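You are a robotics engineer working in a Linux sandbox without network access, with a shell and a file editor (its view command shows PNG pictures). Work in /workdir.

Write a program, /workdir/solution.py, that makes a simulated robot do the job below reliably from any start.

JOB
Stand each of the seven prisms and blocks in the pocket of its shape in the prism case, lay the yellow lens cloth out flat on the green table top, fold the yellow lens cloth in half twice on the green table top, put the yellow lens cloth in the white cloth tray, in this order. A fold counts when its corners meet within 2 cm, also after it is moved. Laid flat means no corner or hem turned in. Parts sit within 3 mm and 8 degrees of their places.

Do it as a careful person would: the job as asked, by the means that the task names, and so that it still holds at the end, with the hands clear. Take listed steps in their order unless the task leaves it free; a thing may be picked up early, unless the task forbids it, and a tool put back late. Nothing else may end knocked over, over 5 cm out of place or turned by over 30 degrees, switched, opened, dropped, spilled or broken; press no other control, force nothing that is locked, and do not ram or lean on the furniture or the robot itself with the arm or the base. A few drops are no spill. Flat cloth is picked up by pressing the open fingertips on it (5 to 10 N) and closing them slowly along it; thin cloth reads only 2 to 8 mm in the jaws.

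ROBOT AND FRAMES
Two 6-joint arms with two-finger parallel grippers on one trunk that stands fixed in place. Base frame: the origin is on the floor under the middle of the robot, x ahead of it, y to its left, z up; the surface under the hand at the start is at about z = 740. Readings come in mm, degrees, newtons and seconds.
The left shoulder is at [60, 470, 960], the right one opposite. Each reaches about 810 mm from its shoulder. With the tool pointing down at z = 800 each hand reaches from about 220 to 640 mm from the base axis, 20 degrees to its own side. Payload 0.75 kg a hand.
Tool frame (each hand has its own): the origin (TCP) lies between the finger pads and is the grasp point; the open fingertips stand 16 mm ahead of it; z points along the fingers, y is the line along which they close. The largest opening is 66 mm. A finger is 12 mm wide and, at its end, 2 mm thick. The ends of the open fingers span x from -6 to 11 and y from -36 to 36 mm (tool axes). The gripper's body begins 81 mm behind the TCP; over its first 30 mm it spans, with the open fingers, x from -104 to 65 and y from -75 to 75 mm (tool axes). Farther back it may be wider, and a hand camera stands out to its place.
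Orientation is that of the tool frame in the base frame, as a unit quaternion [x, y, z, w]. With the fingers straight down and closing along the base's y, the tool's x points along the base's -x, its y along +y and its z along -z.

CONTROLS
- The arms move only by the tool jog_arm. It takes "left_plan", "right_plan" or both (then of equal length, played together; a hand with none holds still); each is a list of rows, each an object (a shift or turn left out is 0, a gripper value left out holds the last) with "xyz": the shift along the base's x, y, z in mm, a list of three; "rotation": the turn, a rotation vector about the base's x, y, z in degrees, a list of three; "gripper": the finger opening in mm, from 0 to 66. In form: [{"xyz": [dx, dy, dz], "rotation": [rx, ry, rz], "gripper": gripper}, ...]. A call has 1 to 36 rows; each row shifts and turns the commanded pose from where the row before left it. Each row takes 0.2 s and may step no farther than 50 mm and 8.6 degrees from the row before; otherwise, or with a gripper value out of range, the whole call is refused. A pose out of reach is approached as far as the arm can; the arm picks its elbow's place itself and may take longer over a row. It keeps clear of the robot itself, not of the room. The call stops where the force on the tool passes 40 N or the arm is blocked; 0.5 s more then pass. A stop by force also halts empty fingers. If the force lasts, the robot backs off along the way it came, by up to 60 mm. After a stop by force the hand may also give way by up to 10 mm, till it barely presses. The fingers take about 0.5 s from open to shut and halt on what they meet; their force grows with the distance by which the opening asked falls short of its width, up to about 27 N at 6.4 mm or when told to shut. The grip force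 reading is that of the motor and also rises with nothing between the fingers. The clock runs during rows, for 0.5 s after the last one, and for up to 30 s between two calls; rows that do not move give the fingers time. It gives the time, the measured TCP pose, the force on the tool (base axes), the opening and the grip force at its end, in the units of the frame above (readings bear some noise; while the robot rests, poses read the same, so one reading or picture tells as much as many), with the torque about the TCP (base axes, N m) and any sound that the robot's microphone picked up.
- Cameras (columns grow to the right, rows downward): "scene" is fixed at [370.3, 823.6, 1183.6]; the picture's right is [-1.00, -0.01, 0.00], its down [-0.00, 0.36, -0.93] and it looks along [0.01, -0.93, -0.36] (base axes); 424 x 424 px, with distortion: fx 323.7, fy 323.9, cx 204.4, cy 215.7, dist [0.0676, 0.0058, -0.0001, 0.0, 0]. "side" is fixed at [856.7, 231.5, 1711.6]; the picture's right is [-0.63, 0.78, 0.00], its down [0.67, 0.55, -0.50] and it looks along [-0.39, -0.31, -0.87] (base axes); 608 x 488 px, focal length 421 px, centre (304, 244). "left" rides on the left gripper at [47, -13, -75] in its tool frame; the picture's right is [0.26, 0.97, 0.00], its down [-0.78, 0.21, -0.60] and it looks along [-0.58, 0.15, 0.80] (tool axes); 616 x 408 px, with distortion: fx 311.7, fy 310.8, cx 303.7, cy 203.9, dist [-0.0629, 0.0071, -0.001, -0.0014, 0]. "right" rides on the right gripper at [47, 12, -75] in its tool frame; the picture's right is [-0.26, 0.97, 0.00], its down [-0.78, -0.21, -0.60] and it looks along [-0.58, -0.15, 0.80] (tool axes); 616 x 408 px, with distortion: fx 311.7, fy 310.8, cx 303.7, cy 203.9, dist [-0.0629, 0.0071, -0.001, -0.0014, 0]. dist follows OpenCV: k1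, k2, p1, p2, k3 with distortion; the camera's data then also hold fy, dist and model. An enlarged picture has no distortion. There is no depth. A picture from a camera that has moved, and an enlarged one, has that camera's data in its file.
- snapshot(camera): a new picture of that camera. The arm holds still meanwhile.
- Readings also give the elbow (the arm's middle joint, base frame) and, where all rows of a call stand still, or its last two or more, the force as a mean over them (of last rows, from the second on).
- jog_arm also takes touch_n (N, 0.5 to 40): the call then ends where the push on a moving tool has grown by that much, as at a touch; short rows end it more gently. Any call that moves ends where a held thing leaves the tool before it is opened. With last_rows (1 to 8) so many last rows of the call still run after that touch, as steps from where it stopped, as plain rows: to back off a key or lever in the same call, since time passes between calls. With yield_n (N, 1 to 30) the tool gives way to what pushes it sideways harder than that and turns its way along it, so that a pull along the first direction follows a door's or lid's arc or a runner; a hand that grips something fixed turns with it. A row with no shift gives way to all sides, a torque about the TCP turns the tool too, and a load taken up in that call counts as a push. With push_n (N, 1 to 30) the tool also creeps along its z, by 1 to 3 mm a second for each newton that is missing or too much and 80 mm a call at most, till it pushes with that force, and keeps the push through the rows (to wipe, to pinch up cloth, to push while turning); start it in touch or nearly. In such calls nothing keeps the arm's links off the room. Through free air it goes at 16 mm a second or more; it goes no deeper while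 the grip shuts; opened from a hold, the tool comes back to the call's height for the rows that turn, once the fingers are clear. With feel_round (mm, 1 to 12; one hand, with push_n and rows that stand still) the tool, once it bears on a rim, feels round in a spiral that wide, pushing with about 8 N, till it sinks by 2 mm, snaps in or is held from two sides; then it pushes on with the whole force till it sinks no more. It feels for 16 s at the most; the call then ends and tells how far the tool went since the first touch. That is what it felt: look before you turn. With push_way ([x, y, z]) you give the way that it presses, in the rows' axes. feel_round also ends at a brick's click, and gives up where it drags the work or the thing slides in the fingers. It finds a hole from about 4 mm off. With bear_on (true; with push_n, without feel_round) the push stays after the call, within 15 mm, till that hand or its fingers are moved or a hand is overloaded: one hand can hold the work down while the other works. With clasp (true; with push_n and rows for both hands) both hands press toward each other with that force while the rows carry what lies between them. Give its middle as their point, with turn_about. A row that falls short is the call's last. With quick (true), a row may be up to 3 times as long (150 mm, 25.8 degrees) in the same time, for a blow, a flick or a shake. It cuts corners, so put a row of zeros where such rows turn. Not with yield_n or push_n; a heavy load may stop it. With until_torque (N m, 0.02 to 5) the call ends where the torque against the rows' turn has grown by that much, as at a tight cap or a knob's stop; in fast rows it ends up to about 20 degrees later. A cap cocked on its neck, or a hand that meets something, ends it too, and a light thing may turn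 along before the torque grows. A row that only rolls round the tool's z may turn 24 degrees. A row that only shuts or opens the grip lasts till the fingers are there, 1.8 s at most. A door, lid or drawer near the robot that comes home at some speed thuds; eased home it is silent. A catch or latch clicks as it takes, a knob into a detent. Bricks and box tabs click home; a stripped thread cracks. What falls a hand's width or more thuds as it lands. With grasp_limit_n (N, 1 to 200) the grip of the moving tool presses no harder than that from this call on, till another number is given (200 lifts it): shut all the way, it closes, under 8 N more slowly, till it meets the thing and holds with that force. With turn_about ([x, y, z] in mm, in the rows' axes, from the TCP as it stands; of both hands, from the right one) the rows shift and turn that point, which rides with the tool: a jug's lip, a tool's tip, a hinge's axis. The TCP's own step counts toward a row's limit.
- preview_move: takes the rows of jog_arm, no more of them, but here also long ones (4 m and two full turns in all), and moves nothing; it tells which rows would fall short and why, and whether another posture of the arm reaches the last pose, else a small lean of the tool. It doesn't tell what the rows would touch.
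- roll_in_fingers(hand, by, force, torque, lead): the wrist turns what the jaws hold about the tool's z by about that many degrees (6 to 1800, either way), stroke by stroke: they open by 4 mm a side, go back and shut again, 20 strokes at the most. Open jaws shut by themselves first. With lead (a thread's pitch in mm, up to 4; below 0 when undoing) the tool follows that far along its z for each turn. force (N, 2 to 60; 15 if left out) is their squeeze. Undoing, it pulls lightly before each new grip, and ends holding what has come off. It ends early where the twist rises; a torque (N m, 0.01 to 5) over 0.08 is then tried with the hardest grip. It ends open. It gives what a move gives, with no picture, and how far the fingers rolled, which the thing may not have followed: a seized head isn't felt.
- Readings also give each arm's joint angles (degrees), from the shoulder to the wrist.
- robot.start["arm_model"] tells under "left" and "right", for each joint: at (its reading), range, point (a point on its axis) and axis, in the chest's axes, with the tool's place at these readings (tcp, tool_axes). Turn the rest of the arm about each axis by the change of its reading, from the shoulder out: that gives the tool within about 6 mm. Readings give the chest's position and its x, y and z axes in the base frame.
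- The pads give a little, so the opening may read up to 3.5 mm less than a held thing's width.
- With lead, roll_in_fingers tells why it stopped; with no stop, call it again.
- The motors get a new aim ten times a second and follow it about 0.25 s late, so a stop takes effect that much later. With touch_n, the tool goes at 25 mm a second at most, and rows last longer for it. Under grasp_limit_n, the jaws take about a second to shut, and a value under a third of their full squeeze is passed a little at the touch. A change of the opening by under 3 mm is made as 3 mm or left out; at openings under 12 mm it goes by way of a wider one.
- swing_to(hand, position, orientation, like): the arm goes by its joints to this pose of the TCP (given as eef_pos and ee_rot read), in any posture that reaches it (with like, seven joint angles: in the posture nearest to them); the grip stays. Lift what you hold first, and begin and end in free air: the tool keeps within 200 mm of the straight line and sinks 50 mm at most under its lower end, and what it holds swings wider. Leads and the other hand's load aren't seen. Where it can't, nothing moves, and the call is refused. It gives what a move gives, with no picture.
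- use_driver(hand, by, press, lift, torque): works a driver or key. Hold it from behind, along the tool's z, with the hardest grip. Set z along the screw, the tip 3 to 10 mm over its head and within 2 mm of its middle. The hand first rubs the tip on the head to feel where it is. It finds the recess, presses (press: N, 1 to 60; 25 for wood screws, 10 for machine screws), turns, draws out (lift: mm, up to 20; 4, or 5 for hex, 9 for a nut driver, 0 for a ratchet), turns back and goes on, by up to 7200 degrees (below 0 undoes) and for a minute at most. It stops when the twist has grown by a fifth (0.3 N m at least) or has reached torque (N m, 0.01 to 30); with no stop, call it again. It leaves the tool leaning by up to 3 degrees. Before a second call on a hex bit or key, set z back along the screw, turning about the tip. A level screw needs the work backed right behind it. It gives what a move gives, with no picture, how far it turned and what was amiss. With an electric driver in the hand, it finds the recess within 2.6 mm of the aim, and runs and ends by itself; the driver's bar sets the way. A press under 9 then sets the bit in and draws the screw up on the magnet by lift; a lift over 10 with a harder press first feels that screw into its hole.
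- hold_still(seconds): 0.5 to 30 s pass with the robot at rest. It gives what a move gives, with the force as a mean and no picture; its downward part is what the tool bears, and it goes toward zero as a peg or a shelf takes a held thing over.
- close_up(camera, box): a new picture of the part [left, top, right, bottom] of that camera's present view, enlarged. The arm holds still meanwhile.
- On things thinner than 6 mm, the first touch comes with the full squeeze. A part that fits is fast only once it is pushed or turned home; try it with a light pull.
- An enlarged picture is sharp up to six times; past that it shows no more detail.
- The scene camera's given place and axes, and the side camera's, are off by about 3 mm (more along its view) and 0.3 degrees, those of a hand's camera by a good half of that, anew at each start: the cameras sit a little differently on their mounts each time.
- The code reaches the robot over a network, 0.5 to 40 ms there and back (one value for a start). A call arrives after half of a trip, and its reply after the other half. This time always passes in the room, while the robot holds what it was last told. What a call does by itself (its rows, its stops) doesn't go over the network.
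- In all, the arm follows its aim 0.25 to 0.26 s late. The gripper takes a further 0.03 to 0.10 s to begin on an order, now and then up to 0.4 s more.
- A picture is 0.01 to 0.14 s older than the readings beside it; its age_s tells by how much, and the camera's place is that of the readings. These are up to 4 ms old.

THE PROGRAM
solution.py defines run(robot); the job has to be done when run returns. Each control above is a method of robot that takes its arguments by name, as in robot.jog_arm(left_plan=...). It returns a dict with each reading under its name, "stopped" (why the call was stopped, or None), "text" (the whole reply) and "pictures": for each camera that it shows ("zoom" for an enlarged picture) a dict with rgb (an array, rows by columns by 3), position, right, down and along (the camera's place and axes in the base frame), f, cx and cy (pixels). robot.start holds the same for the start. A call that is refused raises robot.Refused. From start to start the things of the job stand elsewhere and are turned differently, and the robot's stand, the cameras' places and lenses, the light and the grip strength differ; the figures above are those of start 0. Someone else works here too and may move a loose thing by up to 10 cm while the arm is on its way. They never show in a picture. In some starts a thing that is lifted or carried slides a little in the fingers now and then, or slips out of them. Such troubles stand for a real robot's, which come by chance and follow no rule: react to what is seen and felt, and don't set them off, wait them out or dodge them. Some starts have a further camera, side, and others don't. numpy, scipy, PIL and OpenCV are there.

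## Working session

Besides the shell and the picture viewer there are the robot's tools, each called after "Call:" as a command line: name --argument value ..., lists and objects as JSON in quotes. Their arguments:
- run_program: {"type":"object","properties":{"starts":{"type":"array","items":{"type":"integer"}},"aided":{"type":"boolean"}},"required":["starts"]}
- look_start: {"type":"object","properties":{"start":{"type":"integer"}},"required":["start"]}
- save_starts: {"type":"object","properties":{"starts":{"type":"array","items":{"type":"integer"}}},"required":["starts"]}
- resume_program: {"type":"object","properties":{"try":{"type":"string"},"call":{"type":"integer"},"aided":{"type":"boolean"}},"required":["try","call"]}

Start 0 reads:
clock: 0.0
left_eef_pos: [351.3, 43.3, 1001.9]
left_ee_rot: [0.001, 1.0, 0.007, -0.005]
left_force: [0.6, -1.7, 1.1]
left_moment: [0.06, 0.04, -0.03]
left_opening: 65.9
left_gripper_force: 0.1
left_joint angles: [55.7, 35.3, 0.0, 48.7, 0.0, 97.0, 55.5]
left_elbow: [184.9, 286.9, 1169.9]
right_eef_pos: [441.8, -319.1, 1016.0]
right_ee_rot: [0.0, 1.0, -0.003, -0.005]
right_force: [-0.3, -0.7, 0.1]
right_moment: [-0.02, -0.04, 0.0]
right_opening: 65.9
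right_gripper_force: 0.1
right_joint angles: [21.6, 10.7, 0.0, 84.7, 0.0, 85.3, 21.5]
right_elbow: [165.9, -427.9, 1244.0]
chest position: [-0.2, -0.2, 959.9]
chest axes: [[1.0, 0.0, 0.0], [0.0, 1.0, 0.0], [0.0, 0.0, 1.0]]
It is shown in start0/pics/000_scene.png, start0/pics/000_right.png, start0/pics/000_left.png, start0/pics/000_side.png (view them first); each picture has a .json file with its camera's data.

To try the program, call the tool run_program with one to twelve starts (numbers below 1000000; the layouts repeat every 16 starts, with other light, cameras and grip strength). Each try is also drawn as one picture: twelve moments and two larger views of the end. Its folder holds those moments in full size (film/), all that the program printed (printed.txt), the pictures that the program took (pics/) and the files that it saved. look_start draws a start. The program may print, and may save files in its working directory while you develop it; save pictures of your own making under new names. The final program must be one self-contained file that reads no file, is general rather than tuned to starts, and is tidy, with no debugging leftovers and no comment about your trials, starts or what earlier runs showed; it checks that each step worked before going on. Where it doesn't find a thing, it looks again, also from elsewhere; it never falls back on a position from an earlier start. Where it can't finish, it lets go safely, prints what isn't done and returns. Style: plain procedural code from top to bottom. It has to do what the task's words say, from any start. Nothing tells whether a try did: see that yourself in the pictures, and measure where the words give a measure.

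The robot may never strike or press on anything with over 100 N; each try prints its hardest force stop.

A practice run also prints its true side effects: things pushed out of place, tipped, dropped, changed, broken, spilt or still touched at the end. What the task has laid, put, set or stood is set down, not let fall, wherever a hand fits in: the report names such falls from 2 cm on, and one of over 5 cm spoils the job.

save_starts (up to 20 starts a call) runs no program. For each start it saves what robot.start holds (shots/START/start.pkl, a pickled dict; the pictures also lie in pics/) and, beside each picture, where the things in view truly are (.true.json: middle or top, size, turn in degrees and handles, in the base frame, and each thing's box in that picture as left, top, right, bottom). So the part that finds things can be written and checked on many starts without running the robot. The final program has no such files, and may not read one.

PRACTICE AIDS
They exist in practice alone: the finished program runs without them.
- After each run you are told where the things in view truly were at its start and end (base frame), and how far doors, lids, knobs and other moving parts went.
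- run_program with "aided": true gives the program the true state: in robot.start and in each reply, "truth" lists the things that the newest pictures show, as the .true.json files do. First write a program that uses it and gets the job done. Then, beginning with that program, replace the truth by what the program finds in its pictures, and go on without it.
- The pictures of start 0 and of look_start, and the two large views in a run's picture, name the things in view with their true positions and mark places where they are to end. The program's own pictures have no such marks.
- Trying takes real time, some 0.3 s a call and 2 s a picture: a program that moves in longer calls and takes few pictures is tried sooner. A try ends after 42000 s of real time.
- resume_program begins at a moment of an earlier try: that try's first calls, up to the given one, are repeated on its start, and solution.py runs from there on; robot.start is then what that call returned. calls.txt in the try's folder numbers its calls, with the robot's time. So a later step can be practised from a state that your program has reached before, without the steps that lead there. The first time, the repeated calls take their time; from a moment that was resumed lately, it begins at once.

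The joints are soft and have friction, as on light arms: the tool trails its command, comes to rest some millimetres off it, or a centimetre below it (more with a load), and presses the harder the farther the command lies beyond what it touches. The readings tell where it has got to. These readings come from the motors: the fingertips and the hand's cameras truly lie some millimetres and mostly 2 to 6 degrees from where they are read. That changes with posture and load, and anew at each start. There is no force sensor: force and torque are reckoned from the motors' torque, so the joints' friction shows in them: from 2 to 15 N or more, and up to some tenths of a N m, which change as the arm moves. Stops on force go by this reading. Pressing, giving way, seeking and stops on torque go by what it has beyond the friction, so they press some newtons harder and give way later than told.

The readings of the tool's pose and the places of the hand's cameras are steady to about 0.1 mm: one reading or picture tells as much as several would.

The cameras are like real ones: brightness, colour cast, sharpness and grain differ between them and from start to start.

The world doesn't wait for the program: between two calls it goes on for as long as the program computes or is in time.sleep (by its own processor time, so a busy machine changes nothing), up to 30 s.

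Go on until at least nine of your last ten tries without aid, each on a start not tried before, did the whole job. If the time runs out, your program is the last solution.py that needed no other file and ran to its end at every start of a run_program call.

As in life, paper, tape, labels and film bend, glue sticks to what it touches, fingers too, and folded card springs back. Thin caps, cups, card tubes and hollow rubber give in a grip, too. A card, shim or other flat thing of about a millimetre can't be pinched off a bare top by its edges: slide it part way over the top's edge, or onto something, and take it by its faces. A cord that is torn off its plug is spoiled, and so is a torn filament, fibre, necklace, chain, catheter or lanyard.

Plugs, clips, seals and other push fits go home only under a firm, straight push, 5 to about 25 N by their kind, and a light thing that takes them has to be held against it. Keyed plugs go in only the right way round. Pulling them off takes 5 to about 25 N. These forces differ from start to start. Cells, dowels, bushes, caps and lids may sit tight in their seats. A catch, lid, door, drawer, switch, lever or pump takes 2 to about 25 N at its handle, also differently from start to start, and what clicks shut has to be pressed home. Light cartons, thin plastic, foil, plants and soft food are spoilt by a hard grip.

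```bash
cd /workdir; ls -laR . | head -50; cat start0/pics/*.json; nproc; free -g; python3 -c "import cv2, scipy, numpy, sys; print(cv2.__version__, scipy.__version__, numpy.__version__, sys.version)"; pip list 2>/dev/null
```

```text
.:
total 16
drwxr-xr-x  4 agent agent 4096 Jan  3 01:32 .
drwxr-xr-x 22 root  root  4096 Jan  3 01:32 ..
drwxr-xr-x  2 agent agent 4096 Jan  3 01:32 pics
drwxr-xr-x  3 agent agent 4096 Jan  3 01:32 start0

./pics:
total 8
drwxr-xr-x 2 agent agent 4096 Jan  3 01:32 .
drwxr-xr-x 4 agent agent 4096 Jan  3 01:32 ..

./start0:
total 12
drwxr-xr-x 3 agent agent 4096 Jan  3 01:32 .
drwxr-xr-x 4 agent agent 4096 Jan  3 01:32 ..
drwxr-xr-x 2 agent agent 4096 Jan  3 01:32 pics

./start0/pics:
total 1216
drwxr-xr-x 2 agent agent   4096 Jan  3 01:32 .
drwxr-xr-x 3 agent agent   4096 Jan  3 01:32 ..
-rw-r--r-- 1 agent agent    272 Jan  1  1970 000_left.json
-rw-r--r-- 1 agent agent 311353 Jan  1  1970 000_left.png
-rw-r--r-- 1 agent agent    278 Jan  1  1970 000_right.json
-rw-r--r-- 1 agent agent 248008 Jan  1  1970 000_right.png
-rw-r--r-- 1 agent agent    271 Jan  1  1970 000_scene.json
-rw-r--r-- 1 agent agent 213139 Jan  1  1970 000_scene.png
-rw-r--r-- 1 agent agent    196 Jan  1  1970 000_side.json
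-rw-r--r-- 1 agent agent 437560 Jan  1  1970 000_side.png
{"position": [306.0, 28.5, 1077.0], "right": [-0.2545, 0.9669, 0.0181], "down": [0.7833, 0.195, 0.5903], "along": [0.5672, 0.1644, -0.807], "f": 311.7, "cx": 303.7, "cy": 203.9, "fy": 310.8, "dist": [-0.0629, 0.0071, -0.001, -0.0014, 0], "model": "radial", "age_s": 0.035}{"position": [394.9, -305.5, 1091.5], "right": [0.2562, 0.9666, -0.0064], "down": [0.7824, -0.2035, 0.5884], "along": [0.5675, -0.1558, -0.8085], "f": 311.7, "cx": 303.7, "cy": 203.9, "fy": 310.8, "dist": [-0.0629, 0.0071, -0.001, -0.0014, 0], "model": "radial", "age_s": 0.018}{"position": [370.3, 823.6, 1183.6], "right": [-0.9999, -0.0131, 0.0], "down": [-0.0047, 0.3597, -0.9331], "along": [0.0122, -0.933, -0.3597], "f": 323.7, "cx": 204.4, "cy": 215.7, "fy": 323.9, "dist": [0.0676, 0.0058, -0.0001, 0.0, 0], "model": "radial", "age_s": 0.099}{"position": [856.7, 231.5, 1711.6], "right": [-0.6312, 0.7756, 0.0], "down": [0.6731, 0.5478, -0.4969], "along": [-0.3854, -0.3137, -0.8678], "f": 420.7, "cx": 304.0, "cy": 244.0, "age_s": 0.058}2
               total        used        free      shared  buff/cache   available
Mem:               3           0           3           0           0           3
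Swap:              0           0           0
4.12.0 1.16.1 2.3.5 3.13.15 (main, Aug  5 2026, 12:25:43) [GCC 15.3.0]
```

View /workdir/start0/pics/000_scene.png

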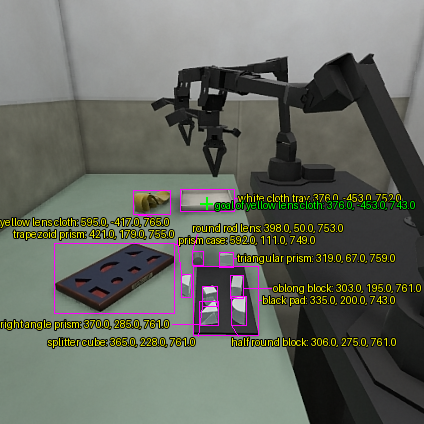

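View /workdir/start0/pics/000_right.png

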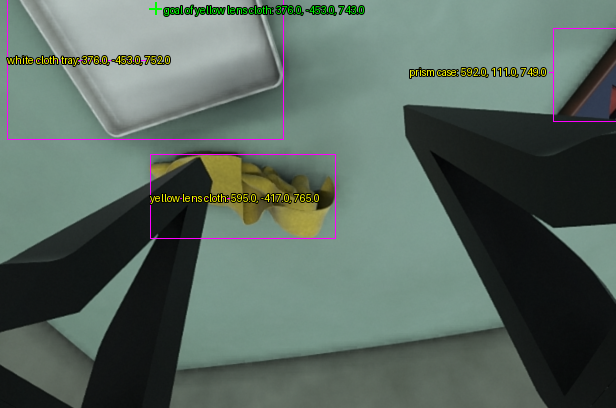

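View /workdir/start0/pics/000_left.png

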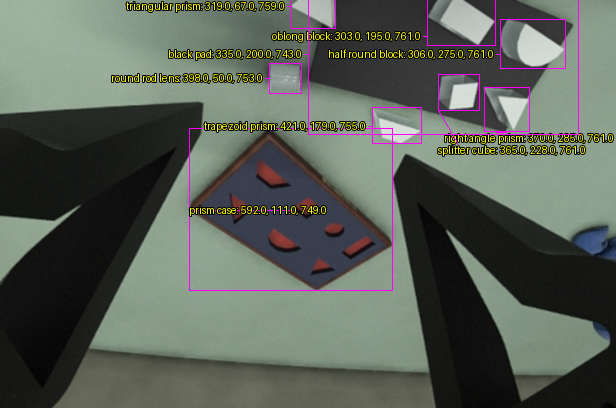

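View /workdir/start0/pics/000_side.png

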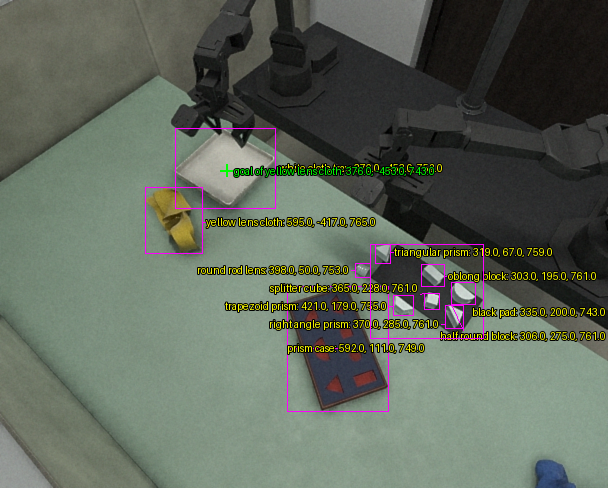

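Call:
save_starts --starts '[0,1,2,3,4,5,6,7,8,9,10,11,12,13,14,15]'

```text
shots/0: start.pkl, pics/000_scene.true.json, pics/000_right.true.json, pics/000_left.true.json, pics/000_side.true.json
shots/1: start.pkl, pics/000_scene.true.json, pics/000_right.true.json, pics/000_left.true.json, pics/000_side.true.json
shots/2: start.pkl, pics/000_scene.true.json, pics/000_right.true.json, pics/000_left.true.json, pics/000_side.true.json
shots/3: start.pkl, pics/000_scene.true.json, pics/000_right.true.json, pics/000_left.true.json, pics/000_side.true.json
shots/4: start.pkl, pics/000_scene.true.json, pics/000_right.true.json, pics/000_left.true.json, pics/000_side.true.json
shots/5: start.pkl, pics/000_scene.true.json, pics/000_right.true.json, pics/000_left.true.json, pics/000_side.true.json
shots/6: start.pkl, pics/000_scene.true.json, pics/000_right.true.json, pics/000_left.true.json, pics/000_side.true.json
shots/7: start.pkl, pics/000_scene.true.json, pics/000_right.true.json, pics/000_left.true.json, pics/000_side.true.json
shots/8: start.pkl, pics/000_scene.true.json, pics/000_right.true.json, pics/000_left.true.json, pics/000_side.true.json
shots/9: start.pkl, pics/000_scene.true.json, pics/000_right.true.json, pics/000_left.true.json, pics/000_side.true.json
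shots/10: start.pkl, pics/000_scene.true.json, pics/000_right.true.json, pics/000_left.true.json, pics/000_side.true.json
shots/11: start.pkl, pics/000_scene.true.json, pics/000_right.true.json, pics/000_left.true.json, pics/000_side.true.json
shots/12: start.pkl, pics/000_scene.true.json, pics/000_right.true.json, pics/000_left.true.json, pics/000_side.true.json
shots/13: start.pkl, pics/000_scene.true.json, pics/000_right.true.json, pics/000_left.true.json, pics/000_side.true.json
shots/14: start.pkl, pics/000_scene.true.json, pics/000_right.true.json, pics/000_left.true.json, pics/000_side.true.json
shots/15: start.pkl, pics/000_scene.true.json, pics/000_right.true.json, pics/000_left.true.json, pics/000_side.true.json
```

```bash
cd /workdir; ls -la shots/0 shots/0/pics; cat shots/0/pics/000_side.true.json; echo; cat shots/0/pics/000_left.true.json; python3 -c "
import pickle
d=pickle.load(open('shots/0/start.pkl','rb'))
for k,v in d.items():
    if k=='pictures':
        for c,p in v.items(): print(c,{a:(b if a!='rgb' else b.shape) for a,b in p.items()})
    else: print(k,':',v)
"
```

```text
shots/0:
total 2888
drwxr-xr-x  3 agent agent    4096 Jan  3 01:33 .
drwxr-xr-x 18 agent agent    4096 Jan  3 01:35 ..
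drwxr-xr-x  2 agent agent    4096 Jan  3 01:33 pics
-rw-r--r--  1 agent agent 2942735 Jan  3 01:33 start.pkl

shots/0/pics:
total 1236
drwxr-xr-x 2 agent agent   4096 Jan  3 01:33 .
drwxr-xr-x 3 agent agent   4096 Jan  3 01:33 ..
-rw-r--r-- 1 agent agent    272 Jan  1  1970 000_left.json
-rw-r--r-- 1 agent agent 309690 Jan  1  1970 000_left.png
-rw-r--r-- 1 agent agent   2246 Jan  1  1970 000_left.true.json
-rw-r--r-- 1 agent agent    278 Jan  1  1970 000_right.json
-rw-r--r-- 1 agent agent 257117 Jan  1  1970 000_right.png
-rw-r--r-- 1 agent agent   2078 Jan  1  1970 000_right.true.json
-rw-r--r-- 1 agent agent    271 Jan  1  1970 000_scene.json
-rw-r--r-- 1 agent agent 201822 Jan  1  1970 000_scene.png
-rw-r--r-- 1 agent agent   2312 Jan  1  1970 000_scene.true.json
-rw-r--r-- 1 agent agent    196 Jan  1  1970 000_side.json
-rw-r--r-- 1 agent agent 447757 Jan  1  1970 000_side.png
-rw-r--r-- 1 agent agent   2313 Jan  1  1970 000_side.true.json
{"time_s": 0.0, "things": [{"name": "prism case", "centre": [592.0, 111.0, 749.0], "size": [254.0, 154.0, 19.0], "yaw": -123.0, "tilt": 0, "foot_top_z": [740.0, 759.0], "box": [287, 286, 388, 411]}, {"name": "triangular prism", "centre": [319.0, 67.0, 759.0], "size": [40.0, 34.0, 30.0], "yaw": 80.0, "tilt": 13, "foot_top_z": [740.0, 779.0], "box": [375, 244, 390, 263]}, {"name": "half round block", "centre": [306.0, 275.0, 761.0], "size": [54.0, 27.0, 30.0], "yaw": -98.0, "tilt": 0, "foot_top_z": [746.0, 776.0], "box": [451, 282, 475, 304]}, {"name": "right angle prism", "centre": [370.0, 285.0, 761.0], "size": [36.0, 36.0, 30.0], "yaw": -80.0, "tilt": 0, "foot_top_z": [746.0, 776.0], "box": [445, 305, 463, 328]}, {"name": "oblong block", "centre": [303.0, 195.0, 761.0], "size": [22.0, 46.0, 30.0], "yaw": -10.0, "tilt": 0, "foot_top_z":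 [746.0, 776.0], "box": [421, 264, 444, 286]}, {"name": "round rod lens", "centre": [398.0, 50.0, 753.0], "size": [26.0, 26.0, 30.0], "yaw": 7.0, "tilt": 90, "foot_top_z": [737.0, 769.0], "box": [355, 263, 370, 277]}, {"name": "splitter cube", "centre": [365.0, 228.0, 761.0], "size": [25.0, 25.0, 30.0], "yaw": -70.0, "tilt": 0, "foot_top_z": [746.0, 776.0], "box": [424, 293, 439, 309]}, {"name": "trapezoid prism", "centre": [421.0, 179.0, 755.0], "size": [52.0, 20.0, 30.0], "yaw": -93.0, "tilt": 0, "foot_top_z": [740.0, 770.0], "box": [393, 295, 413, 315]}, {"name": "yellow lens cloth", "centre": [595.0, -417.0, 765.0], "corners": [[601.0, -554.0, 741.0], [651.0, -344.0, 792.0], [612.0, -315.0, 752.0], [536.0, -534.0, 741.0]], "top_z": 808.0, "own_corners": [[605.0, -319.0, 741.0], [604.0, -424.0, 740.0], [601.0, -554.0, 741.0], [546.0, -415.0, 761.0]], "lies_open": 0.2, "box": [145, 187, 202, 253]}, {"name": "green table top", "top": [635.0, 150.0, 740.0], "size": [2150.0, 810.0], "yaw": -90.0}, {"name": "white cloth tray inside", "top": [376.0, -453.0, 743.0], "size": [200.0, 200.0], "yaw": -86.0}, {"name": "black pad", "centre": [335.0, 200.0, 743.0], "size": [250.0, 125.0, 6.0], "yaw": -90.0, "tilt": 0, "foot_top_z": [740.0, 746.0], "box": [370, 244, 483, 338]}, {"name": "white cloth tray", "centre": [376.0, -453.0, 752.0], "size": [210.0, 210.0, 25.0], "yaw": -86.0, "tilt": 0, "foot_top_z": [740.0, 765.0], "box": [175, 128, 275, 208]}]}
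{"time_s": 0.0, "things": [{"name": "prism case", "centre": [592.0, 111.0, 749.0], "size": [254.0, 154.0, 19.0], "yaw": -123.0, "tilt": 0, "foot_top_z": [740.0, 759.0], "box": [189, 128, 392, 290]}, {"name": "triangular prism", "centre": [319.0, 67.0, 759.0], "size": [40.0, 34.0, 30.0], "yaw": 80.0, "tilt": 13, "foot_top_z": [740.0, 779.0], "box": [291, -20, 335, 28]}, {"name": "half round block", "centre": [306.0, 275.0, 761.0], "size": [54.0, 27.0, 30.0], "yaw": -98.0, "tilt": 0, "foot_top_z": [746.0, 776.0], "box": [500, 19, 565, 68]}, {"name": "right angle prism", "centre": [370.0, 285.0, 761.0], "size": [36.0, 36.0, 30.0], "yaw": -80.0, "tilt": 0, "foot_top_z": [746.0, 776.0], "box": [484, 87, 529, 131]}, {"name": "oblong block", "centre": [303.0, 195.0, 761.0], "size": [22.0, 46.0, 30.0], "yaw": -10.0, "tilt": 0, "foot_top_z": [746.0, 776.0], "box": [427, -8, 495, 45]}, {"name": "round rod lens", "centre": [398.0, 50.0, 753.0], "size": [26.0, 26.0, 30.0], "yaw": 7.0, "tilt": 90, "foot_top_z": [737.0, 769.0], "box": [269, 63, 301, 93]}, {"name": "splitter cube", "centre": [365.0, 228.0, 761.0], "size": [25.0, 25.0, 30.0], "yaw": -70.0, "tilt": 0, "foot_top_z": [746.0, 776.0], "box": [438, 74, 479, 110]}, {"name": "trapezoid prism", "centre": [421.0, 179.0, 755.0], "size": [52.0, 20.0, 30.0], "yaw": -93.0, "tilt": 0, "foot_top_z": [740.0, 770.0], "box": [372, 107, 421, 143]}, {"name": "yellow lens cloth", "centre": [595.0, -417.0, 765.0], "corners": [[601.0, -554.0, 741.0], [651.0, -344.0, 792.0], [612.0, -315.0, 752.0], [536.0, -534.0, 741.0]], "top_z": 808.0, "own_corners": [[605.0, -319.0, 741.0], [604.0, -424.0, 740.0], [601.0, -554.0, 741.0], [546.0, -415.0, 761.0]], "lies_open": 0.2}, {"name": "green table top", "top": [635.0, 150.0, 740.0], "size": [2150.0, 810.0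], "yaw": -90.0}, {"name": "white cloth tray inside", "top": [376.0, -453.0, 743.0], "size": [200.0, 200.0], "yaw": -86.0}, {"name": "black pad", "centre": [335.0, 200.0, 743.0], "size": [250.0, 125.0, 6.0], "yaw": -90.0, "tilt": 0, "foot_top_z": [740.0, 746.0], "box": [308, -20, 578, 134]}, {"name": "white cloth tray", "centre": [376.0, -453.0, 752.0], "size": [210.0, 210.0, 25.0], "yaw": -86.0, "tilt": 0, "foot_top_z": [740.0, 765.0]}]}stopped : None
text : clock: 0.0
left_eef_pos: [351.3, 43.3, 1001.9]
left_ee_rot: [0.001, 1.0, 0.007, -0.005]
left_force: [0.6, -1.7, 1.1]
left_moment: [0.06, 0.04, -0.03]
left_opening: 65.9
left_gripper_force: 0.1
left_joint angles: [55.7, 35.3, 0.0, 48.7, 0.0, 97.0, 55.5]
left_elbow: [184.9, 286.9, 1169.9]
right_eef_pos: [441.8, -319.1, 1016.0]
right_ee_rot: [0.0, 1.0, -0.003, -0.005]
right_force: [-0.3, -0.7, 0.1]
right_moment: [-0.02, -0.04, 0.0]
right_opening: 65.9
right_gripper_force: 0.1
right_joint angles: [21.6, 10.7, 0.0, 84.7, 0.0, 85.3, 21.5]
right_elbow: [165.9, -427.9, 1244.0]
chest position: [-0.2, -0.2, 959.9]
chest axes: [[1.0, 0.0, 0.0], [0.0, 1.0, 0.0], [0.0, 0.0, 1.0]]
clock : 0.0
left_eef_pos : [351.3, 43.3, 1001.9]
left_ee_rot : [0.001, 1.0, 0.007, -0.005]
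left_force : [0.6, -1.7, 1.1]
left_moment : [0.06, 0.04, -0.03]
left_opening : 65.9
left_gripper_force : 0.1
left_joint angles : [55.7, 35.3, 0.0, 48.7, 0.0, 97.0, 55.5]
left_elbow : [184.9, 286.9, 1169.9]
right_eef_pos : [441.8, -319.1, 1016.0]
right_ee_rot : [0.0, 1.0, -0.003, -0.005]
right_force : [-0.3, -0.7, 0.1]
right_moment : [-0.02, -0.04, 0.0]
right_opening : 65.9
right_gripper_force : 0.1
right_joint angles : [21.6, 10.7, 0.0, 84.7, 0.0, 85.3, 21.5]
right_elbow : [165.9, -427.9, 1244.0]
chest position : [-0.2, -0.2, 959.9]
chest axes : [[1.0, 0.0, 0.0], [0.0, 1.0, 0.0], [0.0, 0.0, 1.0]]
scene {'position': array([ 370.3,  823.6, 1183.6]), 'right': array([-0.9999, -0.0131,  0.    ]), 'down': array([-0.0047,  0.3597, -0.9331]), 'along': array([ 0.0122, -0.933 , -0.3597]), 'f': 323.7, 'cx': 204.4, 'cy': 215.7, 'fy': 323.9, 'dist': array([ 0.0676,  0.0058, -0.0001,  0.    ,  0.    ]), 'model': 'radial', 'age_s': 0.099, 'rgb': (424, 424, 3)}
right {'position': array([ 394.9, -305.5, 1091.5]), 'right': array([ 0.2562,  0.9666, -0.0064]), 'down': array([ 0.7824, -0.2035,  0.5884]), 'along': array([ 0.5675, -0.1558, -0.8085]), 'f': 311.7, 'cx': 303.7, 'cy': 203.9, 'fy': 310.8, 'dist': array([-0.0629,  0.0071, -0.001 , -0.0014,  0.    ]), 'model': 'radial', 'age_s': 0.018, 'rgb': (408, 616, 3)}
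left {'position': array([ 306. ,   28.5, 1077. ]), 'right': array([-0.2545,  0.9669,  0.0181]), 'down': array([0.7833, 0.195 , 0.5903]), 'along': array([ 0.5672,  0.1644, -0.807 ]), 'f': 311.7, 'cx': 303.7, 'cy': 203.9, 'fy': 310.8, 'dist': array([-0.0629,  0.0071, -0.001 , -0.0014,  0.    ]), 'model': 'radial', 'age_s': 0.035, 'rgb': (408, 616, 3)}
side {'position': array([ 856.7,  231.5, 1711.6]), 'right': array([-0.6312,  0.7756,  0.    ]), 'down': array([ 0.6731,  0.5478, -0.4969]), 'along': array([-0.3854, -0.3137, -0.8678]), 'f': 420.7, 'cx': 304.0, 'cy': 244.0, 'age_s': 0.058, 'rgb': (488, 608, 3)}
arm_model : {'left': {'at': [55.66, 35.3, 0.0, 48.73, 0.04, 97.03, 55.55], 'range': [[-175.0, 175.0], [-104.0, 70.0], [0.0, 0.0], [2.0, 178.0], [-175.0, 175.0], [-105.0, 126.0], [-175.0, 175.0]], 'point': [[60.0, 470.0, -48.1], [60.0, 470.0, 0.0], [60.0, 470.0, 0.0], [185.2, 286.7, 210.4], [297.4, 122.5, 231.2], [353.5, 40.3, 241.6], [352.4, 41.9, 136.9]], 'axis': [[0.0, 0.0, -1.0], [0.8257, 0.564, 0.0], [0.0, 0.0, 0.0], [0.8257, 0.564, 0.0], [-0.561, 0.8213, -0.104], [0.8258, 0.564, -0.0007], [0.0109, -0.0148, 0.9998]], 'slides': [False, False, False, False, False, False, False], 'tcp': [351.4, 43.3, 41.9], 'tool_axes': [[-0.9999, 0.0012, 0.0101], [0.0014, 0.9999, 0.0148], [-0.0101, 0.0148, -0.9998]]}, 'right': {'at': [21.57, 10.66, 0.0, 84.73, -0.01, 85.26, 21.54], 'range': [[-175.0, 175.0], [-104.0, 70.0], [0.0, 0.0], [2.0, 178.0], [-175.0, 175.0], [-105.0, 126.0], [-175.0, 175.0]], 'point': [[60.0, -470.0, -48.0], [60.0, -470.0, 0.0], [60.0, -470.0, 0.0], [166.0, -428.1, 283.8], [351.2, -354.9, 265.0], [443.8, -318.3, 255.6], [442.7, -318.7, 150.9]], 'axis': [[0.0, 0.0, 1.0], [-0.3677, 0.9299, 0.0], [0.0, 0.0, 0.0], [-0.3677, 0.9299, 0.0], [0.9258, 0.3661, -0.0939],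 [-0.3677, 0.9299, -0.0002], [-0.0105, -0.0044, -0.9999]], 'slides': [False, False, False, False, False, False, False], 'tcp': [441.8, -319.1, 55.9], 'tool_axes': [[-1.0, 0.0002, 0.0097], [0.0001, 1.0, -0.0044], [-0.0097, -0.0044, -0.9999]]}}
```

```bash
cd /workdir; python3 -c "
import json,pickle
for s in range(16):
    d=json.load(open(f'shots/{s}/pics/000_side.true.json'))
    st=pickle.load(open(f'shots/{s}/start.pkl','rb'))
    print('==',s, st['left_eef_pos'], st['right_eef_pos'], st['chest position'], list(st['pictures']))
    for t in d['things']:
        print('  ',{k:v for k,v in t.items() if k not in('box',)})
" | cut -c1-330 | sed "s/'//g" | head -150
```

```text
== 0 [351.3, 43.3, 1001.9] [441.8, -319.1, 1016.0] [-0.2, -0.2, 959.9] [scene, right, left, side]
   {name: prism case, centre: [592.0, 111.0, 749.0], size: [254.0, 154.0, 19.0], yaw: -123.0, tilt: 0, foot_top_z: [740.0, 759.0]}
   {name: triangular prism, centre: [319.0, 67.0, 759.0], size: [40.0, 34.0, 30.0], yaw: 80.0, tilt: 13, foot_top_z: [740.0, 779.0]}
   {name: half round block, centre: [306.0, 275.0, 761.0], size: [54.0, 27.0, 30.0], yaw: -98.0, tilt: 0, foot_top_z: [746.0, 776.0]}
   {name: right angle prism, centre: [370.0, 285.0, 761.0], size: [36.0, 36.0, 30.0], yaw: -80.0, tilt: 0, foot_top_z: [746.0, 776.0]}
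   {name: oblong block, centre: [303.0, 195.0, 761.0], size: [22.0, 46.0, 30.0], yaw: -10.0, tilt: 0, foot_top_z: [746.0, 776.0]}
   {name: round rod lens, centre: [398.0, 50.0, 753.0], size: [26.0, 26.0, 30.0], yaw: 7.0, tilt: 90, foot_top_z: [737.0, 769.0]}
   {name: splitter cube, centre: [365.0, 228.0, 761.0], size: [25.0, 25.0, 30.0], yaw: -70.0, tilt: 0, foot_top_z: [746.0, 776.0]}
   {name: trapezoid prism, centre: [421.0, 179.0, 755.0], size: [52.0, 20.0, 30.0], yaw: -93.0, tilt: 0, foot_top_z: [740.0, 770.0]}
   {name: yellow lens cloth, centre: [595.0, -417.0, 765.0], corners: [[601.0, -554.0, 741.0], [651.0, -344.0, 792.0], [612.0, -315.0, 752.0], [536.0, -534.0, 741.0]], top_z: 808.0, own_corners: [[605.0, -319.0, 741.0], [604.0, -424.0, 740.0], [601.0, -554.0, 741.0], [546.0, -415.0, 761.0]], lies_open: 0.2}
   {name: green table top, top: [635.0, 150.0, 740.0], size: [2150.0, 810.0], yaw: -90.0}
   {name: white cloth tray inside, top: [376.0, -453.0, 743.0], size: [200.0, 200.0], yaw: -86.0}
   {name: black pad, centre: [335.0, 200.0, 743.0], size: [250.0, 125.0, 6.0], yaw: -90.0, tilt: 0, foot_top_z: [740.0, 746.0]}
   {name: white cloth tray, centre: [376.0, -453.0, 752.0], size: [210.0, 210.0, 25.0], yaw: -86.0, tilt: 0, foot_top_z: [740.0, 765.0]}
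== 1 [338.3, 247.0, 1038.2] [341.6, -93.2, 1013.2] [0.1, -0.1, 959.9] [scene, right, left, side]
   {name: prism case, centre: [589.0, 359.0, 749.0], size: [254.0, 154.0, 19.0], yaw: -54.0, tilt: 0, foot_top_z: [740.0, 759.0]}
   {name: triangular prism, centre: [312.0, 317.0, 761.0], size: [40.0, 34.0, 30.0], yaw: -65.0, tilt: 0, foot_top_z: [746.0, 776.0]}
   {name: half round block, centre: [307.0, 475.0, 761.0], size: [54.0, 27.0, 30.0], yaw: -98.0, tilt: 0, foot_top_z: [746.0, 776.0]}
   {name: right angle prism, centre: [387.0, 527.0, 761.0], size: [36.0, 36.0, 30.0], yaw: 12.0, tilt: 0, foot_top_z: [746.0, 776.0]}
   {name: oblong block, centre: [303.0, 395.0, 761.0], size: [22.0, 46.0, 30.0], yaw: -10.0, tilt: 0, foot_top_z: [746.0, 776.0]}
   {name: round rod lens, centre: [398.0, 250.0, 755.0], size: [26.0, 26.0, 30.0], yaw: 97.0, tilt: 0, foot_top_z: [740.0, 770.0]}
   {name: splitter cube, centre: [365.0, 428.0, 761.0], size: [25.0, 25.0, 30.0], yaw: -70.0, tilt: 0, foot_top_z: [746.0, 776.0]}
   {name: trapezoid prism, centre: [383.0, 337.0, 761.0], size: [52.0, 20.0, 30.0], yaw: 130.0, tilt: 0, foot_top_z: [746.0, 776.0]}
   {name: yellow lens cloth, centre: [562.0, -253.0, 755.0], corners: [[535.0, -383.0, 741.0], [619.0, -382.0, 741.0], [604.0, -168.0, 763.0], [556.0, -166.0, 753.0]], top_z: 793.0, own_corners: [[566.0, -176.0, 741.0], [595.0, -231.0, 742.0], [619.0, -382.0, 741.0], [512.0, -257.0, 745.0]], lies_open: 0.23}
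   {name: green table top, top: [635.0, 350.0, 740.0], size: [2150.0, 810.0], yaw: -90.0}
   {name: white cloth tray inside, top: [383.0, -244.0, 743.0], size: [200.0, 200.0], yaw: -106.0}
   {name: white cloth tray, centre: [383.0, -244.0, 752.0], size: [210.0, 210.0, 25.0], yaw: -106.0, tilt: 0, foot_top_z: [740.0, 765.0]}
   {name: black pad, centre: [335.0, 400.0, 743.0], size: [250.0, 125.0, 6.0], yaw: -90.0, tilt: 0, foot_top_z: [740.0, 746.0]}
== 2 [287.7, 40.3, 1040.2] [355.8, -271.9, 1009.0] [0.1, 0.1, 959.8] [scene, right, left, side]
   {name: prism case, centre: [595.0, 148.0, 749.0], size: [254.0, 154.0, 19.0], yaw: 59.0, tilt: 0, foot_top_z: [740.0, 759.0]}
   {name: triangular prism, centre: [310.0, 96.0, 761.0], size: [40.0, 34.0, 30.0], yaw: 166.0, tilt: 0, foot_top_z: [746.0, 776.0]}
   {name: half round block, centre: [312.0, 303.0, 761.0], size: [54.0, 27.0, 30.0], yaw: 87.0, tilt: 0, foot_top_z: [746.0, 776.0]}
   {name: right angle prism, centre: [392.0, 304.0, 761.0], size: [36.0, 36.0, 30.0], yaw: 145.0, tilt: 0, foot_top_z: [746.0, 776.0]}
   {name: oblong block, centre: [308.0, 196.0, 761.0], size: [22.0, 46.0, 30.0], yaw: -10.0, tilt: 0, foot_top_z: [746.0, 776.0]}
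   {name: round rod lens, centre: [400.0, 104.0, 761.0], size: [26.0, 26.0, 30.0], yaw: -106.0, tilt: 0, foot_top_z: [746.0, 776.0]}
   {name: splitter cube, centre: [359.0, 234.0, 761.0], size: [25.0, 25.0, 30.0], yaw: 96.0, tilt: 0, foot_top_z: [746.0, 776.0]}
   {name: trapezoid prism, centre: [388.0, 161.0, 761.0], size: [52.0, 20.0, 30.0], yaw: 113.0, tilt: 0, foot_top_z: [746.0, 776.0]}
   {name: yellow lens cloth, centre: [555.0, -416.0, 763.0], corners: [[565.0, -546.0, 747.0], [642.0, -512.0, 741.0], [562.0, -326.0, 793.0], [519.0, -325.0, 741.0]], top_z: 809.0, own_corners: [[519.0, -325.0, 741.0], [560.0, -422.0, 740.0], [642.0, -512.0, 741.0], [488.0, -449.0, 762.0]], lies_open: 0.21}
   {name: green table top, top: [635.0, 150.0, 740.0], size: [2150.0, 810.0], yaw: -90.0}
   {name: white cloth tray inside, top: [369.0, -392.0, 743.0], size: [200.0, 200.0], yaw: -79.0}
   {name: white cloth tray, centre: [369.0, -392.0, 752.0], size: [210.0, 210.0, 25.0], yaw: -79.0, tilt: 0, foot_top_z: [740.0, 765.0]}
   {name: black pad, centre: [340.0, 201.0, 743.0], size: [250.0, 125.0, 6.0], yaw: -90.0, tilt: 0, foot_top_z: [740.0, 746.0]}
== 3 [408.6, 267.3, 1015.9] [280.4, -73.4, 1077.3] [-0.2, -0.1, 959.8] [scene, right, left, side]
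   {name: prism case, centre: [592.0, 361.0, 749.0], size: [254.0, 154.0, 19.0], yaw: 171.0, tilt: 0, foot_top_z: [740.0, 759.0]}
   {name: triangular prism, centre: [308.0, 332.0, 761.0], size: [40.0, 34.0, 30.0], yaw: -164.0, tilt: 0, foot_top_z: [746.0, 776.0]}
   {name: half round block, centre: [306.0, 475.0, 761.0], size: [54.0, 27.0, 30.0], yaw: -98.0, tilt: 0, foot_top_z: [746.0, 776.0]}
   {name: right angle prism, centre: [383.0, 513.0, 761.0], size: [36.0, 36.0, 30.0], yaw: -52.0, tilt: 0, foot_top_z: [746.0, 776.0]}
   {name: oblong block, centre: [303.0, 395.0, 761.0], size: [22.0, 46.0, 30.0], yaw: -10.0, tilt: 0, foot_top_z: [746.0, 776.0]}
   {name: round rod lens, centre: [385.0, 339.0, 761.0], size: [26.0, 26.0, 30.0], yaw: 2.0, tilt: 0, foot_top_z: [746.0, 776.0]}
   {name: splitter cube, centre: [365.0, 428.0, 761.0], size: [25.0, 25.0, 30.0], yaw: -70.0, tilt: 0, foot_top_z: [746.0, 776.0]}
   {name: trapezoid prism, centre: [410.0, 398.0, 757.0], size: [52.0, 20.0, 30.0], yaw: -96.0, tilt: 11, foot_top_z: [738.0, 777.0]}
   {name: yellow lens cloth, centre: [576.0, -270.0, 758.0], corners: [[633.0, -391.0, 742.0], [671.0, -380.0, 744.0], [574.0, -175.0, 742.0], [519.0, -172.0, 764.0]], top_z: 808.0, own_corners: [[520.0, -188.0, 741.0], [578.0, -225.0, 741.0], [643.0, -383.0, 741.0], [527.0, -318.0, 741.0]], lies_open: 0.24}
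   {name: green table top, top: [635.0, 350.0, 740.0], size: [2150.0, 810.0], yaw: -90.0}
   {name: white cloth tray inside, top: [384.0, -163.0, 743.0], size: [200.0, 200.0], yaw: -104.0}
   {name: black pad, centre: [335.0, 400.0, 743.0], size: [250.0, 125.0, 6.0], yaw: -90.0, tilt: 0, foot_top_z: [740.0, 746.0]}
   {name: white cloth tray, centre: [384.0, -163.0, 752.0], size: [210.0, 210.0, 25.0], yaw: -104.0, tilt: 0, foot_top_z: [740.0, 765.0]}
== 4 [335.9, 110.8, 996.0] [411.3, -295.6, 1063.7] [-0.0, 0.1, 959.9] [scene, right, left, side]
   {name: prism case, centre: [584.0, 200.0, 749.0], size: [254.0, 154.0, 19.0], yaw: -50.0, tilt: 0, foot_top_z: [740.0, 759.0]}
   {name: triangular prism, centre: [313.0, 132.0, 761.0], size: [40.0, 34.0, 30.0], yaw: -165.0, tilt: 0, foot_top_z: [746.0, 776.0]}
   {name: half round block, centre: [294.0, 276.0, 761.0], size: [54.0, 27.0, 30.0], yaw: -88.0, tilt: 0, foot_top_z: [746.0, 776.0]}
   {name: right angle prism, centre: [357.0, 328.0, 761.0], size: [36.0, 36.0, 30.0], yaw: -38.0, tilt: 0, foot_top_z: [746.0, 776.0]}
   {name: oblong block, centre: [303.0, 211.0, 761.0], size: [22.0, 46.0, 30.0], yaw: -8.0, tilt: 0, foot_top_z: [746.0, 776.0]}
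   {name: round rod lens, centre: [381.0, 122.0, 761.0], size: [26.0, 26.0, 30.0], yaw: -80.0, tilt: 0, foot_top_z: [746.0, 776.0]}
   {name: splitter cube, centre: [359.0, 240.0, 761.0], size: [25.0, 25.0, 30.0], yaw: -60.0, tilt: 0, foot_top_z: [746.0, 776.0]}
   {name: trapezoid prism, centre: [370.0, 178.0, 761.0], size: [52.0, 20.0, 30.0], yaw: -92.0, tilt: 0, foot_top_z: [746.0, 776.0]}
   {name: yellow lens cloth, centre: [596.0, -466.0, 757.0], corners: [[629.0, -601.0, 741.0], [638.0, -390.0, 741.0], [594.0, -369.0, 769.0], [545.0, -586.0, 741.0]], top_z: 802.0, own_corners: [[605.0, -364.0, 743.0], [602.0, -464.0, 741.0], [629.0, -601.0, 741.0], [539.0, -517.0, 753.0]], lies_open: 0.22}
   {name: green table top, top: [635.0, 150.0, 740.0], size: [2150.0, 810.0], yaw: -90.0}
   {name: white cloth tray inside, top: [385.0, -420.0, 743.0], size: [200.0, 200.0], yaw: -83.0}
   {name: black pad, centre: [334.0, 207.0, 743.0], size: [250.0, 125.0, 6.0], yaw: -80.0, tilt: 0, foot_top_z: [740.0, 746.0]}
   {name: white cloth tray, centre: [385.0, -420.0, 752.0], size: [210.0, 210.0, 25.0], yaw: -83.0, tilt: 0, foot_top_z: [740.0, 765.0]}
== 5 [371.5, 282.1, 1051.1] [280.7, -70.6, 954.0] [0.0, 0.1, 959.8] [scene, right, left, side]
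   {name: prism case, centre: [575.0, 342.0, 749.0], size: [254.0, 154.0, 19.0], yaw: 96.0, tilt: 0, foot_top_z: [740.0, 759.0]}
   {name: triangular prism, centre: [302.0, 299.0, 761.0], size: [40.0, 34.0, 30.0], yaw: -60.0, tilt: 0, foot_top_z: [746.0, 776.0]}
   {name: half round block, centre: [307.0, 475.0, 761.0], size: [54.0, 27.0, 30.0], yaw: -98.0, tilt: 0, foot_top_z: [746.0, 776.0]}
   {name: right angle prism, centre: [348.0, 543.0, 758.0], size: [36.0, 36.0, 30.0], yaw: 105.0, tilt: 10, foot_top_z: [740.0, 777.0]}
   {name: oblong block, centre: [300.0, 366.0, 761.0], size: [22.0, 46.0, 30.0], yaw: -161.0, tilt: 0, foot_top_z: [746.0, 776.0]}
   {name: round rod lens, centre: [375.0, 251.0, 753.0], size: [26.0, 26.0, 30.0], yaw: -180.0, tilt: 90, foot_top_z: [738.0, 768.0]}
   {name: splitter cube, centre: [413.0, 430.0, 758.0], size: [25.0, 25.0, 30.0], yaw: -81.0, tilt: 16, foot_top_z: [740.0, 775.0]}
   {name: trapezoid prism, centre: [366.0, 344.0, 761.0], size: [52.0, 20.0, 30.0], yaw: -5.0, tilt: 0, foot_top_z: [746.0, 776.0]}
   {name: yellow lens cloth, centre: [595.0, -212.0, 760.0], corners: [[578.0, -342.0, 746.0], [661.0, -331.0, 741.0], [616.0, -122.0, 791.0], [580.0, -107.0, 754.0]], top_z: 806.0, own_corners: [[570.0, -127.0, 741.0], [598.0, -208.0, 740.0], [661.0, -331.0, 741.0], [571.0, -242.0, 765.0]], lies_open: 0.19}
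   {name: green table top, top: [635.0, 350.0, 740.0], size: [2150.0, 810.0], yaw: -90.0}
   {name: white cloth tray inside, top: [394.0, -195.0, 743.0], size: [200.0, 200.0], yaw: -98.0}
   {name: white cloth tray, centre: [394.0, -195.0, 752.0], size: [210.0, 210.0, 25.0], yaw: -98.0, tilt: 0, foot_top_z: [740.0, 765.0]}
   {name: black pad, centre: [335.0, 400.0, 743.0], size: [250.0, 125.0, 6.0], yaw: -90.0, tilt: 0, foot_top_z: [740.0, 746.0]}
== 6 [426.1, 278.6, 996.6] [352.5, -25.5, 1007.0] [-0.0, -0.0, 959.9] [scene, right, left, side]
   {name: prism case, centre: [563.0, 422.0, 749.0], size: [254.0, 154.0, 19.0], yaw: 102.0, tilt: 0, foot_top_z: [740.0, 759.0]}
   {name: triangular prism, centre: [301.0, 303.0, 761.0], size: [40.0, 34.0, 30.0], yaw: -25.0, tilt: 0, foot_top_z: [746.0, 776.0]}
   {name: half round block, centre: [306.0, 475.0, 761.0], size: [54.0, 27.0, 30.0], yaw: -98.0, tilt: 0, foot_top_z: [746.0, 776.0]}
   {name: right angle prism, centre: [384.0, 506.0, 761.0], size: [36.0, 36.0, 30.0], yaw: -7.0, tilt: 0, foot_top_z: [746.0, 776.0]}
   {name: oblong block, centre: [303.0, 395.0, 761.0], size: [22.0, 46.0, 30.0], yaw: -10.0, tilt: 0, foot_top_z: [746.0, 776.0]}
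   {name: round rod lens, centre: [394.0, 251.0, 755.0], size: [26.0, 26.0, 30.0], yaw: 120.0, tilt: 0, foot_top_z: [740.0, 770.0]}
   {name: splitter cube, centre: [365.0, 428.0, 761.0], size: [25.0, 25.0, 30.0], yaw: -70.0, tilt: 0, foot_top_z: [746.0, 776.0]}
   {name: trapezoid prism, centre: [387.0, 361.0, 761.0], size: [52.0, 20.0, 30.0], yaw: -44.0, tilt: 0, foot_top_z: [746.0, 776.0]}
   {name: yellow lens cloth, centre: [612.0, -292.0, 757.0], corners: [[632.0, -435.0, 752.0], [694.0, -429.0, 741.0], [615.0, -184.0, 746.0], [560.0, -193.0, 741.0]], top_z: 803.0, own_corners: [[560.0, -193.0, 741.0], [637.0, -259.0, 741.0], [694.0, -429.0, 741.0], [574.0, -267.0, 763.0]], lies_open: 0.22}
   {name: green table top, top: [635.0, 350.0, 740.0], size: [2150.0, 810.0], yaw: -90.0}
   {name: white cloth tray inside, top: [380.0, -208.0, 743.0], size: [200.0, 200.0], yaw: -76.0}
   {name: black pad, centre: [335.0, 400.0, 743.0], size: [250.0, 125.0, 6.0], yaw: -90.0, tilt: 0, foot_top_z: [740.0, 746.0]}
   {name: white cloth tray, centre: [380.0, -208.0, 752.0], size: [210.0, 210.0, 25.0], yaw: -76.0, tilt: 0, foot_top_z: [740.0, 765.0]}
== 7 [363.8, 272.6, 1015.3] [286.6, -43.9, 1068.3] [-0.2, -0.1, 959.9] [scene, right, left, side]
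   {name: prism case, centre: [563.0, 272.0, 749.0], size: [254.0, 154.0, 19.0], yaw: 98.0, tilt: 0, foot_top_z: [740.0, 759.0]}
   {name: triangular prism, centre: [318.0, 314.0, 761.0], size: [40.0, 34.0, 30.0], yaw: -59.0, tilt: 0, foot_top_z: [746.0, 776.0]}
   {name: half round block, centre: [296.0, 469.0, 761.0], size: [54.0, 27.0, 30.0], yaw: -92.0, tilt: 0, foot_top_z: [746.0, 776.0]}
   {name: right angle prism, centre: [358.0, 486.0, 761.0], size: [36.0, 36.0, 30.0], yaw: -74.0, tilt: 0, foot_top_z: [746.0, 776.0]}
   {name: oblong block, centre: [300.0, 374.0, 761.0], size: [22.0, 46.0, 30.0], yaw: -44.0, tilt: 0, foot_top_z: [746.0, 776.0]}
   {name: round rod lens, centre: [384.0, 281.0, 761.0], size: [26.0, 26.0, 30.0], yaw: 101.0, tilt: 0, foot_top_z: [746.0, 776.0]}
   {name: splitter cube, centre: [359.0, 429.0, 761.0], size: [25.0, 25.0, 30.0], yaw: -64.0, tilt: 0, foot_top_z: [746.0, 776.0]}
   {name: trapezoid prism, centre: [365.0, 367.0, 761.0], size: [52.0, 20.0, 30.0], yaw: -96.0, tilt: 0, foot_top_z: [746.0, 776.0]}
   {name: yellow lens cloth, centre: [584.0, -218.0, 763.0], corners: [[588.0, -352.0, 742.0], [653.0, -335.0, 741.0], [595.0, -126.0, 792.0], [542.0, -127.0, 741.0]], top_z: 808.0, own_corners: [[542.0, -127.0, 741.0], [592.0, -215.0, 740.0], [653.0, -335.0, 741.0], [535.0, -246.0, 741.0]], lies_open: 0.2}
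   {name: green table top, top: [635.0, 350.0, 740.0], size: [2150.0, 810.0], yaw: -90.0}
   {name: white cloth tray inside, top: [376.0, -202.0, 743.0], size: [200.0, 200.0], yaw: -100.0}
   {name: black pad, centre: [332.0, 398.0, 743.0], size: [250.0, 125.0, 6.0], yaw: -84.0, tilt: 0, foot_top_z: [740.0, 746.0]}
   {name: white cloth tray, centre: [376.0, -202.0, 752.0], size: [210.0, 210.0, 25.0], yaw: -100.0, tilt: 0, foot_top_z: [740.0, 765.0]}
== 8 [359.2, 294.0, 1007.6] [351.8, -36.4, 985.5] [0.1, -0.2, 960.1] [scene, right, left, side]
   {name: prism case, centre: [551.0, 356.0, 749.0], size: [254.0, 154.0, 19.0], yaw: 96.0, tilt: 0, foot_top_z: [740.0, 759.0]}
   {name: triangular prism, centre: [317.0, 320.0, 761.0], size: [40.0, 34.0, 30.0], yaw: -65.0, tilt: 0, foot_top_z: [746.0, 776.0]}
   {name: half round block, centre: [310.0, 477.0, 761.0], size: [54.0, 27.0, 30.0], yaw: -98.0, tilt: 0, foot_top_z: [746.0, 776.0]}
   {name: right angle prism, centre: [404.0, 532.0, 760.0], size: [36.0, 36.0, 30.0], yaw: 130.0, tilt: 22, foot_top_z: [740.0, 781.0]}
   {name: oblong block, centre: [307.0, 397.0, 761.0], size: [22.0, 46.0, 30.0], yaw: -10.0, tilt: 0, foot_top_z: [746.0, 776.0]}
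   {name: round rod lens, centre: [372.0, 311.0, 761.0], size: [26.0, 26.0, 30.0], yaw: -90.0, tilt: 0, foot_top_z: [746.0, 776.0]}
   {name: splitter cube, centre: [373.0, 450.0, 761.0], size: [25.0, 25.0, 30.0], yaw: 51.0, tilt: 0, foot_top_z: [746.0, 776.0]}
   {name: trapezoid prism, centre: [385.0, 394.0, 761.0], size: [52.0, 20.0, 30.0], yaw: -141.0, tilt: 0, foot_top_z: [746.0, 776.0]}
   {name: yellow lens cloth, centre: [596.0, -279.0, 757.0], corners: [[589.0, -413.0, 742.0], [645.0, -186.0, 749.0], [596.0, -187.0, 753.0], [535.0, -396.0, 741.0]], top_z: 788.0, own_corners: [[603.0, -200.0, 741.0], [620.0, -272.0, 741.0], [589.0, -413.0, 742.0], [564.0, -297.0, 766.0]], lies_open: 0.19}
   {name: green table top, top: [635.0, 350.0, 740.0], size: [2150.0, 810.0], yaw: -90.0}
   {name: white cloth tray inside, top: [393.0, -221.0, 743.0], size: [200.0, 200.0], yaw: -102.0}
   {name: black pad, centre: [339.0, 403.0, 743.0], size: [250.0, 125.0, 6.0], yaw: -90.0, tilt: 0, foot_top_z: [740.0, 746.0]}
   {name: white cloth tray, centre: [393.0, -221.0, 752.0], size: [210.0, 210.0, 25.0], yaw: -102.0, tilt: 0, foot_top_z: [740.0, 765.0]}
== 9 [413.3, 336.9, 980.2] [351.5, -34.2, 983.1] [-0.0, -0.0, 960.0] [scene, right, left, side]
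   {name: prism case, centre: [569.0, 392.0, 749.0], size: [254.0, 154.0, 19.0], yaw: -59.0, tilt: 0, foot_top_z: [740.0, 759.0]}
   {name: triangular prism, centre: [315.0, 281.0, 761.0], size: [40.0, 34.0, 30.0], yaw: 114.0, tilt: 0, foot_top_z: [746.0, 776.0]}
   {name: half round block, centre: [309.0, 476.0, 761.0], size: [54.0, 27.0, 30.0], yaw: -99.0, tilt: 0, foot_top_z: [746.0, 776.0]}
   {name: right angle prism, centre: [373.0, 485.0, 761.0], size: [36.0, 36.0, 30.0], yaw: -81.0, tilt: 0, foot_top_z: [746.0, 776.0]}
   {name: oblong block, centre: [304.0, 396.0, 761.0], size: [22.0, 46.0, 30.0], yaw: -11.0, tilt: 0, foot_top_z: [746.0, 776.0]}
   {name: round rod lens, centre: [386.0, 278.0, 761.0], size: [26.0, 26.0, 30.0], yaw: 14.0, tilt: 0, foot_top_z: [746.0, 776.0]}
   {name: splitter cube, centre: [367.0, 428.0, 761.0], size: [25.0, 25.0, 30.0], yaw: -71.0, tilt: 0, foot_top_z: [746.0, 776.0]}
   {name: trapezoid prism, centre: [366.0, 366.0, 761.0], size: [52.0, 20.0, 30.0], yaw: -103.0, tilt: 0, foot_top_z: [746.0, 776.0]}
   {name: yellow lens cloth, centre: [656.0, -263.0, 757.0], corners: [[721.0, -394.0, 752.0], [752.0, -379.0, 747.0], [614.0, -165.0, 756.0], [582.0, -201.0, 760.0]], top_z: 792.0, own_corners: [[602.0, -205.0, 741.0], [672.0, -231.0, 741.0], [726.0, -388.0, 741.0], [670.0, -214.0, 746.0]], lies_open: 0.2}
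   {name: green table top, top: [635.0, 350.0, 740.0], size: [2150.0, 810.0], yaw: -90.0}
   {name: white cloth tray inside, top: [387.0, -147.0, 743.0], size: [200.0, 200.0], yaw: -72.0}
   {name: black pad, centre: [337.0, 400.0, 743.0], size: [250.0, 125.0, 6.0], yaw: -91.0, tilt: 0, foot_top_z: [740.0, 746.0]}
   {name: white cloth tray, centre: [387.0, -147.0, 752.0], size: [210.0, 210.0, 25.0], yaw: -72.0, tilt: 0, foot_top_z: [740.0, 765.0]}
== 10 [402.3, 332.0, 991.2] [352.7, -24.4, 981.9] [0.1, 0.1, 959.9] [scene, right, left, side]
   {name: prism case, centre: [564.0, 441.0, 749.0], size: [254.0, 154.0, 19.0], yaw: -11.0, tilt: 0, foot_top_z: [740.0, 759.0]}
   {name: triangular prism, centre: [309.0, 318.0, 761.0], size: [40.0, 34.0, 30.0], yaw: -66.0, tilt: 0, foot_top_z: [746.0, 776.0]}
   {name: half round block, centre: [307.0, 476.0, 761.0], size: [54.0, 27.0, 30.0], yaw: -99.0, tilt: 0, foot_top_z: [746.0, 776.0]}
   {name: right angle prism, centre: [371.0, 484.0, 761.0], size: [36.0, 36.0, 30.0], yaw: -81.0, tilt: 0, foot_top_z: [746.0, 776.0]}
   {name: oblong block, centre: [302.0, 396.0, 761.0], size: [22.0, 46.0, 30.0], yaw: -11.0, tilt: 0, foot_top_z: [746.0, 776.0]}
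   {name: round rod lens, centre: [354.0, 380.0, 761.0], size: [26.0, 26.0, 30.0], yaw: -103.0, tilt: 0, foot_top_z: [746.0, 776.0]}
   {name: splitter cube, centre: [364.0, 427.0, 761.0], size: [25.0, 25.0, 30.0], yaw: -71.0, tilt: 0, foot_top_z: [746.0, 776.0]}
   {name: trapezoid prism, centre: [489.0, 299.0, 755.0], size: [52.0, 20.0, 30.0], yaw: -176.0, tilt: 0, foot_top_z: [740.0, 770.0]}
   {name: yellow lens cloth, centre: [583.0, -275.0, 758.0], corners: [[636.0, -407.0, 744.0], [670.0, -394.0, 752.0], [579.0, -178.0, 741.0], [526.0, -183.0, 755.0]], top_z: 802.0, own_corners: [[530.0, -202.0, 741.0], [605.0, -254.0, 740.0], [648.0, -397.0, 741.0], [555.0, -251.0, 778.0]], lies_open: 0.2}
```

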